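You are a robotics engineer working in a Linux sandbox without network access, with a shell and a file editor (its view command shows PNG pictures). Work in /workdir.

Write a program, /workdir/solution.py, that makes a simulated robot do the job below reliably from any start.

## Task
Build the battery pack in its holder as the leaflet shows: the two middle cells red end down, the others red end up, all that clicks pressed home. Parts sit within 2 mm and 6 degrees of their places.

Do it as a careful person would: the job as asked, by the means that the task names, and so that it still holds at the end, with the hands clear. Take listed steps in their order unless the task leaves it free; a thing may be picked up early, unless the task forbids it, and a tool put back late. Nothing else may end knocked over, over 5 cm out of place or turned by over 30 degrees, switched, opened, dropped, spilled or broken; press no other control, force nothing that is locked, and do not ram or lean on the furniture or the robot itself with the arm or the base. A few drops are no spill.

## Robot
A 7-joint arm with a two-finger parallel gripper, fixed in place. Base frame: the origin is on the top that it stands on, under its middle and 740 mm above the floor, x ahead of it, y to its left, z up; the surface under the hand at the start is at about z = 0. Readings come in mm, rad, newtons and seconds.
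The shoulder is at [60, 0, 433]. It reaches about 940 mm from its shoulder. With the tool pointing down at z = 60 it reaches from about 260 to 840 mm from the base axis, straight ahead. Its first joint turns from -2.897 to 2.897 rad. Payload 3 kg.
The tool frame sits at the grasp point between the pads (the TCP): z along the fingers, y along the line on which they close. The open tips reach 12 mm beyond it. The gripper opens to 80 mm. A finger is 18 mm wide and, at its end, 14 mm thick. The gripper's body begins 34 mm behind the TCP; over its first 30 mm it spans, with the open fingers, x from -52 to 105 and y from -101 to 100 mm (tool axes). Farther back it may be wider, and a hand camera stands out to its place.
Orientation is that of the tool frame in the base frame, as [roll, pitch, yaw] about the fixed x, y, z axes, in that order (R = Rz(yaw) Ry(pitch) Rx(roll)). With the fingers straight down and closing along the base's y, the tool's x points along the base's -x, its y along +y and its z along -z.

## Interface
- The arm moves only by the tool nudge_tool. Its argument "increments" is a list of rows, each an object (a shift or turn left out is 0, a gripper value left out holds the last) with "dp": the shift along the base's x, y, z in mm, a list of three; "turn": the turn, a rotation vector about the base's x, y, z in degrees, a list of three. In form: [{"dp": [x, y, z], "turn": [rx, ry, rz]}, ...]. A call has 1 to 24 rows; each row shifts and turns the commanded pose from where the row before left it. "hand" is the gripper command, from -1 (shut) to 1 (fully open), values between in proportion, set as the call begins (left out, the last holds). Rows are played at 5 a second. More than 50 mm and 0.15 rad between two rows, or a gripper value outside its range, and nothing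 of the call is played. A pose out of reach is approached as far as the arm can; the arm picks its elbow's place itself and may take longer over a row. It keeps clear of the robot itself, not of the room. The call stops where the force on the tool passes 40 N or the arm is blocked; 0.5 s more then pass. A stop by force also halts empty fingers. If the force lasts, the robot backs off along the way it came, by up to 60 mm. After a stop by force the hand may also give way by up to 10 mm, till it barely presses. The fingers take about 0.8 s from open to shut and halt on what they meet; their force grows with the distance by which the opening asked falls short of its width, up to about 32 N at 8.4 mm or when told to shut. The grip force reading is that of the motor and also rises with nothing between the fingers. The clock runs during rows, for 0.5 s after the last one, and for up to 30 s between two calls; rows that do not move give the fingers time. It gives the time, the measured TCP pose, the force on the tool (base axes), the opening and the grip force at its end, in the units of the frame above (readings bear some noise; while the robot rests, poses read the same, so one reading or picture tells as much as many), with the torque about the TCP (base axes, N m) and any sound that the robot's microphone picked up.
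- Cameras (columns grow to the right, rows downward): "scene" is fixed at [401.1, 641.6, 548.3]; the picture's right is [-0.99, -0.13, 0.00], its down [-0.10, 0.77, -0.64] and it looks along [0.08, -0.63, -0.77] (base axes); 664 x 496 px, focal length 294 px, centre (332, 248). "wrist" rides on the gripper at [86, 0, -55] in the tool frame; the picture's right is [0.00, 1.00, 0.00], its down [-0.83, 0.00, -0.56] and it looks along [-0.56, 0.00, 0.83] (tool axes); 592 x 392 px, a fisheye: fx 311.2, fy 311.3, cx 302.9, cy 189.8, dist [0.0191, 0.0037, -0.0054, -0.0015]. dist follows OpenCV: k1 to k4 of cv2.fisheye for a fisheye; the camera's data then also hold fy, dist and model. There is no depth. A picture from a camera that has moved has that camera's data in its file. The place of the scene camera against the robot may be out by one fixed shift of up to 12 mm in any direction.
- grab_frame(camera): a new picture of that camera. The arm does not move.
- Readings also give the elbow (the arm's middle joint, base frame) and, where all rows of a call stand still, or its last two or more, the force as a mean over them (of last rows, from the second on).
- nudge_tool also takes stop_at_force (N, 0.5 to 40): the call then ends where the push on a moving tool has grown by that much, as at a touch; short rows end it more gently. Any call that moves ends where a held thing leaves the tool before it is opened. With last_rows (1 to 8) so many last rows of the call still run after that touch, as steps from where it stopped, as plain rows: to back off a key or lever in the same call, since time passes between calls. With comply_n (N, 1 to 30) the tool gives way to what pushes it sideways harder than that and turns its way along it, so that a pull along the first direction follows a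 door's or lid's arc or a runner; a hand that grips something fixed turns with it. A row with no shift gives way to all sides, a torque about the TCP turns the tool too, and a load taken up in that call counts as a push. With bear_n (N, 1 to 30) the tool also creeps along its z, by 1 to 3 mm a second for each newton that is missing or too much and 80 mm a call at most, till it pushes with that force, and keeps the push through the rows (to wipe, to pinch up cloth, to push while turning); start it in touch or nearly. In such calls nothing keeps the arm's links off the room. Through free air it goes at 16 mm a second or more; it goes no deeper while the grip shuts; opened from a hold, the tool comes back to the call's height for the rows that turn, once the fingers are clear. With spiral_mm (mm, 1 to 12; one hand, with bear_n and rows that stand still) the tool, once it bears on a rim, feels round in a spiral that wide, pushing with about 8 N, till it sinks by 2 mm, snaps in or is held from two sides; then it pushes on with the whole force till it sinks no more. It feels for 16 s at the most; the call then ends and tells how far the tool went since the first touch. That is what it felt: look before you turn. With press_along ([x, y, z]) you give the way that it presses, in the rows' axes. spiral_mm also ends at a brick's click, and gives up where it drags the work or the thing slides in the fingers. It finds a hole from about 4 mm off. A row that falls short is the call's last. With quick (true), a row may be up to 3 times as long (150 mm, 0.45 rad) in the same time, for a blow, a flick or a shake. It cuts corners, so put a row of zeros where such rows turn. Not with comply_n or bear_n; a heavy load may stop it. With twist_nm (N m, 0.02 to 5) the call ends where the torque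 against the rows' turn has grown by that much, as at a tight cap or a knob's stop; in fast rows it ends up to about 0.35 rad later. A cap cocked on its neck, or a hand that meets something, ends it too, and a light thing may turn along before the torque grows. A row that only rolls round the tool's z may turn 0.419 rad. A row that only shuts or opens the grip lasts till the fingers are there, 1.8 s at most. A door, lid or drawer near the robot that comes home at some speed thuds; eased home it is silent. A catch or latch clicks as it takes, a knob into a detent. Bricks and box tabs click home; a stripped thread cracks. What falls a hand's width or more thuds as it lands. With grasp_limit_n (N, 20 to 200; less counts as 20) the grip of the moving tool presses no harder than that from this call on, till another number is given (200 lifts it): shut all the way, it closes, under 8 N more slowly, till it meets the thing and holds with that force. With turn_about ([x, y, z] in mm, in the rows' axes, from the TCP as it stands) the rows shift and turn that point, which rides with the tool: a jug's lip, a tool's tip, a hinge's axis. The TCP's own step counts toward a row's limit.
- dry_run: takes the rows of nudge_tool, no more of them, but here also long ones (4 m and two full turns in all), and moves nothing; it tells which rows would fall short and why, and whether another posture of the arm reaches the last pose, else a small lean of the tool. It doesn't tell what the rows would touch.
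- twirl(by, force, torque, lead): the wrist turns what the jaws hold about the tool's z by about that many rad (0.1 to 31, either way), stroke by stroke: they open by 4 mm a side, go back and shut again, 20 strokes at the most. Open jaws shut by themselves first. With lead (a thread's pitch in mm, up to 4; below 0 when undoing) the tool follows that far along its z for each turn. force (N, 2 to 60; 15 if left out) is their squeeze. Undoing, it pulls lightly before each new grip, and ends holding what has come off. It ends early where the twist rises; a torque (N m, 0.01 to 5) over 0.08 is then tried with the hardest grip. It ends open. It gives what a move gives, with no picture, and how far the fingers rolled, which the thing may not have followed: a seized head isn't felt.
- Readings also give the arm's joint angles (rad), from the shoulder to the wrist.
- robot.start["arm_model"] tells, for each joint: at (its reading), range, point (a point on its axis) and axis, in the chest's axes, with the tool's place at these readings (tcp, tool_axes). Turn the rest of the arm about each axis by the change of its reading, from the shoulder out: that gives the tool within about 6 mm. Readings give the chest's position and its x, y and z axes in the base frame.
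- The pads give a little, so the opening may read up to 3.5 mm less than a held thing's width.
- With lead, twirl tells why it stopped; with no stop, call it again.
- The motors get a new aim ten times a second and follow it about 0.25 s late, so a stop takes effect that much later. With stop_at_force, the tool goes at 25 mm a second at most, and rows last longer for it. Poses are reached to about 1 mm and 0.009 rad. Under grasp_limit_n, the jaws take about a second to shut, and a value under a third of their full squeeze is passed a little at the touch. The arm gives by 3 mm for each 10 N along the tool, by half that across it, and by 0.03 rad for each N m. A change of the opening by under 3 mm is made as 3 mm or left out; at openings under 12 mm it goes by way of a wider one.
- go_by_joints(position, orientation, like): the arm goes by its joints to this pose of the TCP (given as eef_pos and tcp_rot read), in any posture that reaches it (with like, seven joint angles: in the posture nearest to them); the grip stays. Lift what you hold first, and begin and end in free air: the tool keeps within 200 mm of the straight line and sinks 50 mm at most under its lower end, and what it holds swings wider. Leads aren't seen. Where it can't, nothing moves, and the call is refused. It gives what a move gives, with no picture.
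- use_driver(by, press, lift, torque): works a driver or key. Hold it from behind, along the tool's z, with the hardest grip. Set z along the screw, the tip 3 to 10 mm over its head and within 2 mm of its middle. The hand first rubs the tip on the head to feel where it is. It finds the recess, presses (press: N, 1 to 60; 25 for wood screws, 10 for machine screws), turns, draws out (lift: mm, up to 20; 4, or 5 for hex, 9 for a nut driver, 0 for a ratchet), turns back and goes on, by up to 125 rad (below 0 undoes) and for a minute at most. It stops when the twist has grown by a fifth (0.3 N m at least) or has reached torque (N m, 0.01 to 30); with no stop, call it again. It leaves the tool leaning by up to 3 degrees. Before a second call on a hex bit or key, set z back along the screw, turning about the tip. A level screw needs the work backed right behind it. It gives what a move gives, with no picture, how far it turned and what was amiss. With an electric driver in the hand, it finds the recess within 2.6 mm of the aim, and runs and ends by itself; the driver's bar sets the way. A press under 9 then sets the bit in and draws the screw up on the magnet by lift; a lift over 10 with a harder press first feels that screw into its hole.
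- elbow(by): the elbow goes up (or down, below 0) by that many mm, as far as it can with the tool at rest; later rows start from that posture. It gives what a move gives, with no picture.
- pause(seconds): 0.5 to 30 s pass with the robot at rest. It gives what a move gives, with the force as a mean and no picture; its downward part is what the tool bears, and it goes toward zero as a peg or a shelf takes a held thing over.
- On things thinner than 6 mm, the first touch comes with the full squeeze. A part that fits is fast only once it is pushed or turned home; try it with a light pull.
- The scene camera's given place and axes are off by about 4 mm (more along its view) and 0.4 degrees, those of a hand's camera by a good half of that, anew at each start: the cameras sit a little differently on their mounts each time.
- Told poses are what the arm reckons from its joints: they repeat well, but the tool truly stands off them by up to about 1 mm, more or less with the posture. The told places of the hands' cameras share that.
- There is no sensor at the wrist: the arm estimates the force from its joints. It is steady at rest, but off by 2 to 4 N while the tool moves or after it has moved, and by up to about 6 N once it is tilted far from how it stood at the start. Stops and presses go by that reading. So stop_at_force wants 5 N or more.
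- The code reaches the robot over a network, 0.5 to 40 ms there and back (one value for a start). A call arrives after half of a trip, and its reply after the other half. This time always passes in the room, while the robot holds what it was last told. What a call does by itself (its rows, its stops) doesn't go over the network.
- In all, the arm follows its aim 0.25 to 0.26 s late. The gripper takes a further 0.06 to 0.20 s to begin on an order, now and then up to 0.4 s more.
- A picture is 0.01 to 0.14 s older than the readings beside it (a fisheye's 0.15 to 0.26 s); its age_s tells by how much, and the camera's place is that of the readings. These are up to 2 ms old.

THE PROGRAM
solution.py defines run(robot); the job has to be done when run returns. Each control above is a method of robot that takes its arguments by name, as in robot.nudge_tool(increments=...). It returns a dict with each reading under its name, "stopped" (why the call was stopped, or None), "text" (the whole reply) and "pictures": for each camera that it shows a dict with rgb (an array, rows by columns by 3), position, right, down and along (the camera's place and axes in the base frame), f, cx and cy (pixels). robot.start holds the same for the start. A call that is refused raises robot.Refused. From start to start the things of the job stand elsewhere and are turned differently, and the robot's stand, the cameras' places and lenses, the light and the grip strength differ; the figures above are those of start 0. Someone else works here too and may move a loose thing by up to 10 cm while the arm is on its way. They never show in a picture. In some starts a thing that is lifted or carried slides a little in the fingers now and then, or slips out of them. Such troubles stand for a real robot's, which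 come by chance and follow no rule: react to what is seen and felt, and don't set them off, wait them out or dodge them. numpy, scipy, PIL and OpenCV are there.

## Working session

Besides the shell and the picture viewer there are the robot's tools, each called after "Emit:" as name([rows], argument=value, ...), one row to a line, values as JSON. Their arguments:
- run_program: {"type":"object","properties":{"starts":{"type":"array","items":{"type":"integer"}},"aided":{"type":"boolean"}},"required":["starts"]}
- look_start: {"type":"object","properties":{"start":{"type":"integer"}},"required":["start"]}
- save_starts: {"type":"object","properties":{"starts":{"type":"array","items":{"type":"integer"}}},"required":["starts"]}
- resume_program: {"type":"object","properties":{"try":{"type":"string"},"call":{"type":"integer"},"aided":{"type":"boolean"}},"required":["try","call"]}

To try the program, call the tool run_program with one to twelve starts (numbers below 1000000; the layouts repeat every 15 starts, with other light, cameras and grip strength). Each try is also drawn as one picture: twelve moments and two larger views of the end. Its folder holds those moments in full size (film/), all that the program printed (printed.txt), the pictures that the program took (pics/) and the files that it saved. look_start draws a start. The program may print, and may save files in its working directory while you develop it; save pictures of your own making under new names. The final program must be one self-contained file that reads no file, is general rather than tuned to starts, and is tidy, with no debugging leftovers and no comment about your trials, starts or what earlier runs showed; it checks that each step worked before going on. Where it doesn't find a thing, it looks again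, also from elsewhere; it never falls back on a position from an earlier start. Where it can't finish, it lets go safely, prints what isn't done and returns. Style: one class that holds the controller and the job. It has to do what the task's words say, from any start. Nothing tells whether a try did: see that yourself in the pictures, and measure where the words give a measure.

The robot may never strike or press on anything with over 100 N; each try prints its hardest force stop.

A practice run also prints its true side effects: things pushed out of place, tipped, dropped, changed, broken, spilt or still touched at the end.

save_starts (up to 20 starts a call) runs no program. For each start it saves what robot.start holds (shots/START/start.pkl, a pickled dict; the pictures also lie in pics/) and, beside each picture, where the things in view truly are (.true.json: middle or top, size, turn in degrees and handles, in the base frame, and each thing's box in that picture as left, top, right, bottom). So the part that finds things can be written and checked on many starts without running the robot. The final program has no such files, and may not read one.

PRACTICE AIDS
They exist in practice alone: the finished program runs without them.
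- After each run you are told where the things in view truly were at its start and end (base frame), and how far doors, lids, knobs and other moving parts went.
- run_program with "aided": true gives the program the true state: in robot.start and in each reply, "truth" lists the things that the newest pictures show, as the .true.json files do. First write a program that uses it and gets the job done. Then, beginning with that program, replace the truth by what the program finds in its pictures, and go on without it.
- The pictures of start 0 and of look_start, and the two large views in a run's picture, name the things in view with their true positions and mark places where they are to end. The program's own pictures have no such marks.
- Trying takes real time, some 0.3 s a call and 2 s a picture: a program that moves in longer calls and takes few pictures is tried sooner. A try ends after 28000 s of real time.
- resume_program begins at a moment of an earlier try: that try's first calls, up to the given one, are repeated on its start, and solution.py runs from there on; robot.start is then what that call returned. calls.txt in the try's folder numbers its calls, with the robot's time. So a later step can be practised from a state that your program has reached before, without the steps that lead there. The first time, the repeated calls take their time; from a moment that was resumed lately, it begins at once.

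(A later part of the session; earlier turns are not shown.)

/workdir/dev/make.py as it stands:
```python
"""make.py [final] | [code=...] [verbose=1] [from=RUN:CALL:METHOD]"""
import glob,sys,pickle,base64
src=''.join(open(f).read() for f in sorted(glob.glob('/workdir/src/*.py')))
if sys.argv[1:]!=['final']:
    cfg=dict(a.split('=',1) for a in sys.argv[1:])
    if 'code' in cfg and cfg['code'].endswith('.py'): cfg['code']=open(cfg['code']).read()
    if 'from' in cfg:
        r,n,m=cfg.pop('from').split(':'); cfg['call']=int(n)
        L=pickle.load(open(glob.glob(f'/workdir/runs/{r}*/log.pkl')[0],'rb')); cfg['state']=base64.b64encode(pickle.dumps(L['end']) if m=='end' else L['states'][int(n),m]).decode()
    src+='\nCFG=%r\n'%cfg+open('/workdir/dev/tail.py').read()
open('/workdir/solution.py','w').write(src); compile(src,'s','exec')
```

```bash
cd /workdir && python dev/make.py final && wc -l solution.py && python -m py_compile solution.py && sed -n 1,420p solution.py
```

```text
1631 solution.py
"""Builds the battery pack in its holder. Lengths are in mm, poses are 4 x 4 matrices."""
from functools import cache
from types import SimpleNamespace

import cv2
import numpy as np
from numpy.linalg import inv, norm
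from scipy.ndimage import distance_transform_edt, grey_dilation
from scipy.spatial import cKDTree
from scipy.spatial.transform import Rotation

X, Y, Z = np.eye(3)
FACETS = np.array([[np.cos(a), np.sin(a), 0] for a in np.arange(24) * np.pi / 12] + [Z, -Z])
OPPOSITE = (FACETS @ FACETS.T).argmin(1)
QUARTERS = Rotation.create_group("O").as_matrix()   # the 24 turns of a cube
CAMERA, SIGHT = np.array([85.65, 0, -54.6]), np.array([-.5622, 0, .827])   # the wrist camera, in the tool's frame
BACK = 60     # how far behind a grasp the hand stops for a last look
WALL = 500    # how far behind the holder the wall stands
EDGE = 235    # how far in front of it the bench ends
STIFFNESS = 3   # of the arm, in N/mm

# A colour is a set of strokes in the plane of log(red / green), log(blue / green):
# from, to, width, and the least and most log brightness.
HUES = {
    "bench": [(-.17, -.11, -.55, -.23, .06, 3.75, 5.3), (-.55, -.23, -1.6, -.37, .08, 3.3, 4.9)],
    "pcb": [(-.2, -.14, -.4, -.27, .06, 4.3, 5.3), (-.35, -.32, -1.1, -.52, .09, 3.2, 4.9)],
    "chip": [(0, .03, -.12, -.02, .1, 2, 4.5), (0, .03, -.5, -.24, .11, 2, 4.1)],
    "lamp": [(-.25, -.1, -.35, .3, .2, 4.4, 6)],
    "black": [(0, .03, -.12, -.02, .1, 2, 4.35), (0, .03, -.5, -.2, .11, 2, 3.55)],
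    "slate": [(-.02, .03, -.12, .06, .09, 3.4, 4.85), (-.1, .06, -.38, -.08, .09, 3.1, 4.15)],
    "white": [(0, 0, -.06, .02, .075, 4.3, 6), (-.05, 0, -.2, -.08, .05, 3.9, 4.6)],
    "wood": [(.05, -.13, .02, -.2, .07, 4, 5.6)],
    "red": [(.42, -.03, 1.3, -.15, .22, 3, 5.4)],
    "blue": [(-.2, .27, -.9, .33, .18, 3, 5.2), (-.4, .5, -.9, .6, .2, 3, 5.2)],
    "copper": [(.27, -.36, .55, -.55, .12, 3.5, 5.7)],
    "gold": [(0, -.45, .15, -.7, .2, 3.6, 5.7), (.2, -.6, .65, -1.15, .19, 3, 5.5)],
    "yellow": [(.1, -.42, .2, -1.6, .13, 3.8, 5.6)],
    "teal": [(-.5, -.03, -1.5, -.13, .07, 3.4, 5.3)],
}
COLOURS = list(HUES)


# ---------------------------------------------------------------- geometry

def turn(axis, degrees):
    return Rotation.from_rotvec(np.radians(degrees) * np.asarray(axis, float)).as_matrix()


def pose(R=np.eye(3), p=(0, 0, 0)):
    T = np.eye(4)
    T[:3, :3], T[:3, 3] = R, p
    return T


def apply(T, points):
    return np.asarray(points, float) @ T[:3, :3].T + T[:3, 3]


def shifted(T, by):
    """One pose or many, moved without turning."""
    return T + pose(p=by) - np.eye(4)


def nudged(T, step, about):
    """T shifted by step[:3] and turned by the rotation vector step[3:] about a point."""
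    R = Rotation.from_rotvec(step[3:]).as_matrix()
    return pose(R @ T[:3, :3], R @ (T[:3, 3] - about) + about + step[:3])


def rotvec(R):
    return Rotation.from_matrix(R).as_rotvec()


def angle(A, B):
    """Degrees between the orientations of two poses."""
    return np.degrees(np.arccos(np.clip((np.sum(A[:3, :3] * B[:3, :3]) - 1) / 2, -1, 1)))


def unit(v):
    return v / (norm(v, axis=-1, keepdims=True) + 1e-12)


def grid(*axes):
    return np.stack(np.meshgrid(*axes, indexing="ij"), -1).reshape(-1, len(axes)).astype(float)


def outline(x, y, w, h, r, step):
    """Points round a rounded rectangle, and the outward normals there."""
    points, normals = [], []
    for k, (sx, sy) in enumerate([(1, 1), (-1, 1), (-1, -1), (1, -1)]):
        corner = np.array([x + sx * (w / 2 - r), y + sy * (h / 2 - r)])
        count = int(round(r * np.pi / 2 / step))
        for a in (k + (np.arange(count) + .5) / max(count, 1)) * np.pi / 2:
            normals.append([np.cos(a), np.sin(a)])
            points.append(corner + r * np.array(normals[-1]))
        a, length = (k + 1) * np.pi / 2, (h if k % 2 else w) - 2 * r
        n, count = np.array([np.cos(a), np.sin(a)]), int(round(length / step))
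        for s in (np.arange(count) + .5) / max(count, 1) * length:
            normals.append(n)
            points.append(corner + r * n + s * np.array([-n[1], n[0]]))
    return np.reshape(points, (-1, 2)), np.reshape(normals, (-1, 2))


def make_shape(slabs):
    """A body made of slabs (colour, x, y, width, depth, corner radius, bottom, top).

    A slab of colour None is a hole in the last solid slab before it."""
    size = np.array([s[1:] for s in slabs], float)
    solid = np.array([s[0] is not None for s in slabs])
    owner = np.maximum.accumulate(np.where(solid, np.arange(len(slabs)), 0))
    x, y, w, h, r, z0, z1 = size.T
    reach = (size[:, :2] @ FACETS[:-2, :2].T + r[:, None]
             + np.c_[w / 2 - r, h / 2 - r] @ abs(FACETS[:-2, :2]).T)
    low, high = np.c_[x - w / 2, y - h / 2, z0][solid].min(0), np.c_[x + w / 2, y + h / 2, z1][solid].max(0)
    step = np.clip(norm(high - low) / 60, .8, 4)
    rims = []
    for i, s in enumerate(size):
        points, normals = outline(*s[:5], step)
        for z in s[5:] if s[6] - s[5] > .3 else s[6:]:
            ones = np.ones((len(points), 1))
            rims.append(np.hstack([points, z * ones, -normals[:, 1:], normals[:, :1], 0 * ones, i * ones]))
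    shape = SimpleNamespace(
        size=size, solid=solid, owner=owner, planes=np.c_[reach, z1, -z0].astype("f"), step=step,
        colour=np.array([COLOURS.index(slabs[i][0]) for i in owner]), rims=np.vstack(rims),
        low=low, high=high, middle=(low + high) / 2, radius=norm(high - low) / 2, templates={})
    skin = []
    for s in size[solid]:
        gap = max(2.5, 2 * step)
        points = outline(*s[:5], min(gap, s[4] + 1))[0] if s[4] > 2 else outline(*s[:4], 0, gap)[0]
        corners = s[:2] + grid([-1, 1], [-1, 1]) * (s[2:4] / 2 - .3 * s[4])
        face = s[:2] + grid(*[np.linspace(-1, 1, int(d / gap / 2) + 2) * (d / 2 - .3 * s[4]) for d in s[2:4]])
        for z in np.linspace(s[5], s[6], int((s[6] - s[5]) / gap / 2) + 2):
            ring = np.vstack([points, corners] + [face] * (z in s[5:]))
            skin.append(np.c_[ring, np.full(len(ring), z)])
    skin = np.vstack(skin)
    for x, y, w, h, r, z0, z1 in size[~solid & (z1 - z0 < 6)]:   # shallow recesses are open to the fingers
        skin[(abs(skin - [x, y, z1]) < [w / 2 - .3 * r, h / 2 - .3 * r, .1]).all(1), 2] = z0
    shape.skin = skin[abs(distance(shape, skin)) < .35]
    return shape


def distance(shape, points):
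    """Signed distance of points, given in the shape's frame, from the shape."""
    x, y, w, h, r, z0, z1 = shape.size.T
    p = points[..., None]
    a, b = abs(p[..., 0, :] - x) - w / 2 + r, abs(p[..., 1, :] - y) - h / 2 + r
    side = np.hypot(np.maximum(a, 0), np.maximum(b, 0)) + np.minimum(np.maximum(a, b), 0) - r
    level = np.maximum(z0 - p[..., 2, :], p[..., 2, :] - z1)
    d = np.hypot(np.maximum(side, 0), np.maximum(level, 0)) + np.minimum(np.maximum(side, level), 0)
    for i in np.flatnonzero(~shape.solid):
        d[..., shape.owner[i]] = np.maximum(d[..., shape.owner[i]], -d[..., i])
    return d[..., shape.solid].min(-1)


def cast(shape, T, origin, rays):
    """Where unit rays first meet a shape at pose T: distance (inf if nowhere), slab and facet."""
    origin, rays = (origin - T[:3, 3]) @ T[:3, :3], rays @ T[:3, :3]
    depth, slab, facet = np.full(len(rays), np.inf), np.zeros(len(rays), int), np.zeros(len(rays), int)
    near = np.flatnonzero(norm(np.cross(shape.middle - origin, rays), axis=1) < shape.radius)
    if not len(near):
        return depth, slab, facet
    rate = (rays[near] @ FACETS.T + 1e-9).astype("f")[:, None]
    t = (shape.planes - (FACETS @ origin).astype("f")) / rate
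    entering, leaving = np.where(rate < 0, t, -1e9), np.where(rate > 0, t, 1e9)
    t_in, t_out = entering.max(2), leaving.min(2)
    hit = np.where(shape.solid, t_in, t_out)
    good = (t_in < t_out) & (hit > 0) & (hit >= t_in[:, shape.owner]) & (hit < t_out[:, shape.owner])
    for i in np.flatnonzero(~shape.solid):
        good &= ~((shape.owner == shape.owner[i]) & (hit > t_in[:, i, None]) & (hit < t_out[:, i, None]))
    hit = np.where(good, hit, np.inf)
    rows, first = np.arange(len(near)), hit.argmin(1)
    depth[near], slab[near] = hit[rows, first], first
    facet[near] = np.where(shape.solid[first], entering[rows, first].argmax(1),
                           OPPOSITE[leaving[rows, first].argmin(1)])
    return depth, slab, facet


def bottom(shape, T):
    """The height of a shape's lowest point, for one pose or many."""
    return (T[..., 2, :3] @ shape.skin.T).min(-1) + T[..., 2, 3]


def level(shape, T):
    """A pose turned about the shape's middle till its most upright axis is plumb."""
    up = np.argmax(abs(T[2, :3]))
    lean = np.cross(T[:3, up] * np.sign(T[2, up]), Z)
    return nudged(T, np.r_[0, 0, 0, unit(lean) * np.arcsin(norm(lean))], apply(T, shape.middle))


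def variants(shape, T, rests):
    """The poses, turned from T by quarters, in which the shape lies at the same place in one of the rests."""
    found, middle, flat = {}, apply(T, shape.middle), level(shape, T)
    for Q in QUARTERS:
        R = T[:3, :3] @ Q
        if any(flat[2, :3] @ Q @ rest[2, :3] > .7 for rest in rests):
            P = pose(R, middle - R @ shape.middle)
            found[tuple(np.rint(Q[:, 2] if is_round(shape) else Q.ravel()))] = shifted(P, Z * (bottom(shape, T) - bottom(shape, P)))
    return list(found.values())


def is_round(shape, T=np.eye(4)):
    """Whether a shape in this pose looks the same from all sides."""
    return abs(T[2, 2]) > .99 and not shape.size[:, :2].any() and np.allclose(shape.size[:, 2], 2 * shape.size[:, 4])


def clearance(shape, poses, points, most=12.):
    """For each pose of a shape, how near it comes to the points, up to a limit."""
    result = np.full(len(poses), most)
    for k, T in enumerate(poses):
        local = (points - T[:3, 3]) @ T[:3, :3]
        local = local[(abs(local - shape.middle) < (shape.high - shape.low) / 2 + most).all(1)]
        result[k] = distance(shape, local).min(initial=most)
    return result


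def overlap(shape, T, others):
    """How deep a shape would reach into the bench or other things."""
    points, depth = apply(T, shape.skin), -bottom(shape, T) - shape.radius ** 2 / 400
    for other, at in others:
        if norm(apply(at, other.middle) - apply(T, shape.middle)) < other.radius + shape.radius:
            depth = max(depth, -clearance(other, [at], points)[0], -clearance(shape, [T], apply(at, other.skin))[0],
                        12 * (other is shape) - norm(apply(at, other.middle) - apply(T, shape.middle)) / 2)
    return depth


def lies_on(thing, other):
    """Whether a thing touches another or lies just over it."""
    return clearance(thing.shape, [thing.T, shifted(thing.T, -Z * 8)], apply(other.T, other.shape.skin)).min() < 3


# ---------------------------------------------------------------- the things

def block(colour, w, h, r, z0, z1, x=0, y=0):
    return colour, x, y, w, h, r, z0 - .01 * (not colour), z1 + .01 * (not colour)


def disc(colour, d, z0, z1, x=0, y=0):
    return block(colour, d, d, d / 2, z0, z1, x, y)


def bus_plate(width):
    return [block("copper", width, 43.4, 1.5, 0, 1), disc("gold", 7.8, 1, 15.7)]


SIDES, PITCH = (-1, 1), 21.8
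BORES = [(x, y) for x in (0, -PITCH, PITCH) for y in (-12.35, 12.35)]
POSTS = (-10.8, PITCH)
SHAPES = {name: make_shape(slabs) for name, slabs in {
    "holder": [block("white", 124.2, 88.2, 4, 0, 10), block("yellow", 32, 8.2, 0, 2, 10.2, y=-40.2)]
    + [block("white", 6, 69, 0, 10, 17, x=40.6 * s) for s in SIDES]
    + [block("white", 20, 6, 0, 10, 17, 27.5 * s, 31.7 * t) for s in SIDES for t in SIDES]
    + [disc("white", 8.7, 10, 11.4, 53.2 * s, 34.1 * t) for s in SIDES for t in SIDES],
    "rack": [block("wood", 152.6, 100.5, 5, 0, 16)]
    + [disc(None, 19.4, 4, 16, x, 26 * s) for x in (-48, 0, 48) for s in SIDES],
    "tray": [block("wood", 196, 72, 5, 0, 8), block("wood", 9, 23, 3, 8, 16, x=84)]
    + [block("wood", 5, 60, 0, 8, 16, x=x) for x in (-82.5, -36.5, 4, 50)],
    "plinth": [block("black", 300, 348, 0, 72, 104, 0, 42), disc("white", 160, 0, 330, 60)],
    "leaflet": [block("white", 420, 3, 0, 0, 297), block("white", 420, 100, 0, 60, 220, y=50)],
    "bin": [block("blue", 210, 250, 0, 0, 100, -550, 370)],
    "foot": [block("slate", 74.2, 56.1, 2.5, 0, 11), block(None, 69, 50.8, .5, 6, 11)]
    + [disc("gold", 11.1, 6, 6.2, *b) for b in BORES],
    "lower spacer": [block("black", 68, 50, 2, 0, 20)] + [disc(None, 19, 0, 20, *b) for b in BORES],
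    "cell": [disc("blue", 18.35, 0, 52.2), disc("red", 18.35, 52.2, 64.9), disc("white", 8.1, 64.9, 65.1),
             disc("white", 15, -.1, 0)],
    "upper spacer": [block("white", 68, 50, 2, 0, 14), block(None, 42.2, 45.4, .3, 11, 14, x=-10.9),
                     block(None, 20.4, 45.4, .3, 11, 14, x=21.8)]
    + [disc(None, 12.1, 9, 11, *b) for b in BORES] + [disc(None, 19, 0, 9, *b) for b in BORES],
    "wide bus plate": bus_plate(40.5),
    "narrow bus plate": bus_plate(18.6),
    "insulating plate": [block("yellow", 66, 48, 2, 0, 3)] + [disc(None, 9, 0, 3, x) for x in POSTS],
    "board": [block("pcb", 62, 44, 1.5, 0, 1.6)] + [disc(None, 8.8, 0, 1.6, x) for x in POSTS]
    + [s for x in POSTS for s in (disc("gold", 13.2, 1.6, 1.8, x), disc(None, 8.8, 1.6, 1.8, x))]
    + [block("chip", 6.9, 5.9, 0, 1.6, 3.3, x, 16 * s) for x in (-12.5, -3.5, 18.7, 26.7) for s in SIDES]
    + [block("chip", 4.2, 16, .3, 1.6, 7, x=5.6), block("chip", 7.8, 21.6, 3, 1.6, 9.6, x=-24.4),
       block(None, 2.6, 16.5, .3, 1.6, 9.6, x=-24.4)],
    "fuse": [block("red", 4.8, 19, .5, 6.3, 18.1)] + [block("white", .8, 5.5, 0, 0, 6.3, y=4.8 * s) for s in SIDES],
    "indicator": [block("blue", 11.8, 22.7, 3, 0, 14)]
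    + [block("lamp", 3, 3, 0, 14, 14.2, y=4.83 * k) for k in (-1.5, -.5, .5, 1.5)],
    "sleeve": [block("slate", 74, 56, 2, 0, 73), block(None, 70, 52, .5, 0, 73),
               block("white", 54.6, .2, 0, 25.7, 50.2, y=-28.1)],
    "lid": [block("teal", 74.2, 56.2, 5, 4, 25), disc("white", 8.8, 25, 30), disc(None, 5.2, 25, 30),
            block("teal", 69, 51, 3, 0, 4)],
    "cap": [disc("black", 15.8, 0, 10.7), disc(None, 10.4, 0, 8)],
}.items()}
FILLED_SLEEVE = make_shape([block("slate", 74, 56, 2, 0, 73)])   # its dark inside passes for a black part

# What the fingers may pinch, where that isn't the part's first slab.
HANDLES = {
    "cell": [disc("blue", 18.35, 0, 65)],
    "wide bus plate": bus_plate(0)[1:],
    "narrow bus plate": bus_plate(0)[1:],
    "board": [block("chip", 4.2, 16, .3, 1.6, 7, x=5.6), block("chip", 7.8, 21.6, 3, 1.6, 9.6, x=-24.4)],
}
# The rib, print and hollow that tell these parts from themselves turned half round an axis:
# the way that the mark faces, that axis, and rows of points across the mark.
MARKS = {name: SimpleNamespace(faces=faces, axis=axis, rows=rows) for name, faces, axis, rows in [
    ("upper spacer", Z, Z, grid(np.arange(6, 16, .5), range(-5, 6), [13]).reshape(20, -1, 3)),
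    ("sleeve", -Y, Y, grid(np.r_[-23:-17:.5, 17:23:.5], [-28.2], range(29, 36)).reshape(24, -1, 3)),
    ("cap", -Z, X, np.arange(2, 6, .5)[:, None, None] * FACETS[:24]),
]}
FURNITURE = ["plinth", "holder", "leaflet", "bin", "rack", "tray"]
SEARCH_ORDER = FURNITURE + ["insulating plate", "lid", *["cell"] * 6, "sleeve", "upper spacer", "foot", "lower spacer",
                            "wide bus plate", "narrow bus plate", "indicator", "fuse", "board", "cap"]
LEANING = ("fuse", "board")
ONE_SIDED = ("foot", "upper spacer", "indicator", "lid")   # standing on edge, these hide from above which way they face
SOFT = ("cap",)
TIGHT = ("fuse",)   # doesn't slide into its seat but has to be pushed from the rim on
LEAST = {"board": .28, "foot": .33, "lower spacer": .35}   # the quality at which a match is believed, where not 0.4
UPRIGHT, INVERTED = np.eye(3), turn(X, 180)
ON_SIDES = [turn(X, -90), turn(X, 90), turn(Y, -90), turn(Y, 90)]
# How the parts can lie on the bench, the usual way first.
RESTS = {
    "cell": [UPRIGHT, ON_SIDES[0], INVERTED], "cap": [UPRIGHT, ON_SIDES[0], INVERTED], "fuse": ON_SIDES[2:],
    "sleeve": ON_SIDES + [UPRIGHT, INVERTED],
    "lower spacer": [UPRIGHT] + ON_SIDES[::2],
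    **{name: [UPRIGHT, INVERTED] + ON_SIDES for name in ONE_SIDED},
    **{name: [UPRIGHT, INVERTED] for name in ("wide bus plate", "narrow bus plate", "board")},
    **{name: [UPRIGHT] for name in ("insulating plate", "holder", "rack", "tray")},
}


def step(name, bases, place, entry, flipped=False, yaws=(0, 180), early=0, tilt=8, snaps=False, spread=0):
    """A step of the leaflet. The part goes to a place in the holder's frame, onto the bases, which it first
    meets entry mm higher up. The fingers let go early mm higher up and may lean by tilt degrees.
    They press it home opened by spread mm."""
    return SimpleNamespace(name=name, bases=bases, entry=entry, early=early, tilt=tilt, yaws=yaws, snaps=snaps,
                           spread=spread, seat=pose(INVERTED if flipped else UPRIGHT, place))


ANY_YAW, PLATES = range(0, 360, 30), ["wide bus plate", "narrow bus plate"]
STEPS = [
    step("foot", ["holder"], (0, 0, 10), 7),
    step("lower spacer", ["foot"], (0, 0, 16), 5),
    *[step("cell", ["lower spacer"], (x, y, 16 if x else 81), 20, not x, ANY_YAW, 13, 0) for x, y in BORES],
    step("upper spacer", ["cell"], (0, 0, 71.8), 9, yaws=[0]),
    *[step(name, ["upper spacer"], (x, 0, 83), 3) for name, x in zip(PLATES, POSTS)],
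    step("insulating plate", PLATES, (0, 0, 86), 13, yaws=[0], early=3, tilt=31),
    step("board", ["insulating plate"], (0, 0, 89), 10, yaws=[0]),
    step("fuse", ["board"], (-24.4, 0, 92.6), 6.3, tilt=61, snaps=True),
    step("indicator", ["board"], (5.6, 0, 90.8), 5.4, snaps=True),
    step("sleeve", ["upper spacer"], (0, 0, 21), 68, yaws=[0], snaps=True, spread=42),
    step("lid", ["sleeve"], (0, 0, 91.2), 4, snaps=True, spread=20),
    step("cap", ["lid"], (0, 0, 116.7), 4.5, yaws=ANY_YAW, snaps=True),
]


@cache
def hand_shape(inner, outer, pad=0):
    """The gripper in the tool's frame, its fingers anywhere between two openings and its body padded."""
    body = [(62, 202, 25, -34, 0), (32, 36, 0, -46, -36), (42, 46, 0, -48.5, 73), (30, 46, 0, -58, 90)]
    finger = [(18, 14, -8, 12.3, 0), (21, 17, -22, -8, 2), (22, 26, -34, -22, 0)]
    return make_shape([block("white", w + 2 * pad, h + 2 * pad, r, -110, z + pad, x) for w, h, r, z, x in body]
                      + [disc("white", 115, -260, -110)]
                      + [block("black", w, h + (outer - inner) / 2, 0, z0, z1, y=s * ((outer + inner) / 4 + h / 2 + y))
                         for w, h, z0, z1, y in finger for s in SIDES])


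# ---------------------------------------------------------------- vision

def hue_table():
    """For every tint, how well it passes for each colour; the last column is for 'unknown'."""
    tints = (grid(range(80), range(64), range(16)) + .5) * [.04, .04, .2] + [-1.7, -1.6, 2.4]
    table = np.zeros((len(tints), len(HUES) + 1), "f")
    for k, strokes in enumerate(HUES.values()):
        for a, b, c, d, width, dark, bright in strokes:
            offset, line = tints[:, :2] - [a, b], np.array([c - a, d - b])
            off = norm(offset - np.clip(offset @ line / (line @ line), 0, 1)[:, None] * line, axis=1) / width
            beyond = np.maximum(np.maximum(dark - tints[:, 2], tints[:, 2] - bright) + .1, 0) / .2
            table[:, k] = np.maximum(table[:, k], 1 / (1 + off ** 4 + beyond ** 4))
    return table


LIKENESS = hue_table()


def make_view(picture, mount, gains, hand):
    """A wrist picture, with the corrections of the camera's mount and colours, and the hand as it stood."""
    told = hand[1] @ pose(np.c_[Y, np.cross(SIGHT, Y), SIGHT], CAMERA)
    clear = np.pad(np.ones(np.subtract(picture["rgb"].shape[:2], 6), bool), 3)
    view = SimpleNamespace(told=told, T=told @ mount, rgb=picture["rgb"], clear=clear, hand=hand, layers={},
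                           f=np.array([picture["f"], picture["fy"]], "f"), dist=[float(k) for k in picture["dist"]],
                           c=np.array([picture["cx"], picture["cy"]], "f"))
    recolour(view, gains)
    return view


def recolour(view, gains):
    """Scales a view's red, green and blue, and finds each pixel's tint."""
    view.rgb = (view.rgb * gains).astype("f")
    red, green, blue = cv2.split(np.log(cv2.GaussianBlur(view.rgb, (0, 0), .7) + 12))
    a, b, v = (np.clip(x, 0, n - 1).astype(np.int32) for x, n in (
        ((red - green + 1.7) / .04, 80), ((blue - green + 1.6) / .04, 64), (((red + green + blue) / 3 - 2.4) / .2, 16)))
    view.tint = (a * 64 + b) * 16 + v


def project(view, points):
    """Pixels of points in the fisheye picture."""
    d = (points - view.T[:3, 3].astype(points.dtype)) @ view.T[:3, :3].astype(points.dtype)
    r = np.hypot(d[..., 0], d[..., 1]) + 1e-6
    t = np.minimum(np.arctan2(r, d[..., 2]), 1.3)
    s, (a, b, c, e) = t * t, view.dist
    return d[..., :2] * (t * (1 + s * (a + s * (b + s * (c + s * e)))) / r)[..., None] * view.f + view.c


def rays_of(view, pixels):
    """Unit rays, in the base frame, through pixels."""
    m = (pixels - view.c) / view.f
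    r, (a, b, c, e) = norm(m, axis=-1, keepdims=True) + 1e-9, view.dist
    t = r
    for _ in range(3):
        t = r / (1 + t ** 2 * (a + t ** 2 * (b + t ** 2 * (c + t ** 2 * e))))
    return np.concatenate([m / r * np.sin(t), np.cos(t)], -1) @ view.T[:3, :3].T


def lookup(image, pixels):
    """The image's values at the nearest pixels; its border stands for all outside."""
    return image[np.clip(pixels[..., 1] + .5, 0, image.shape[0] - 1).astype(np.int32),
                 np.clip(pixels[..., 0] + .5, 0, image.shape[1] - 1).astype(np.int32)]
```

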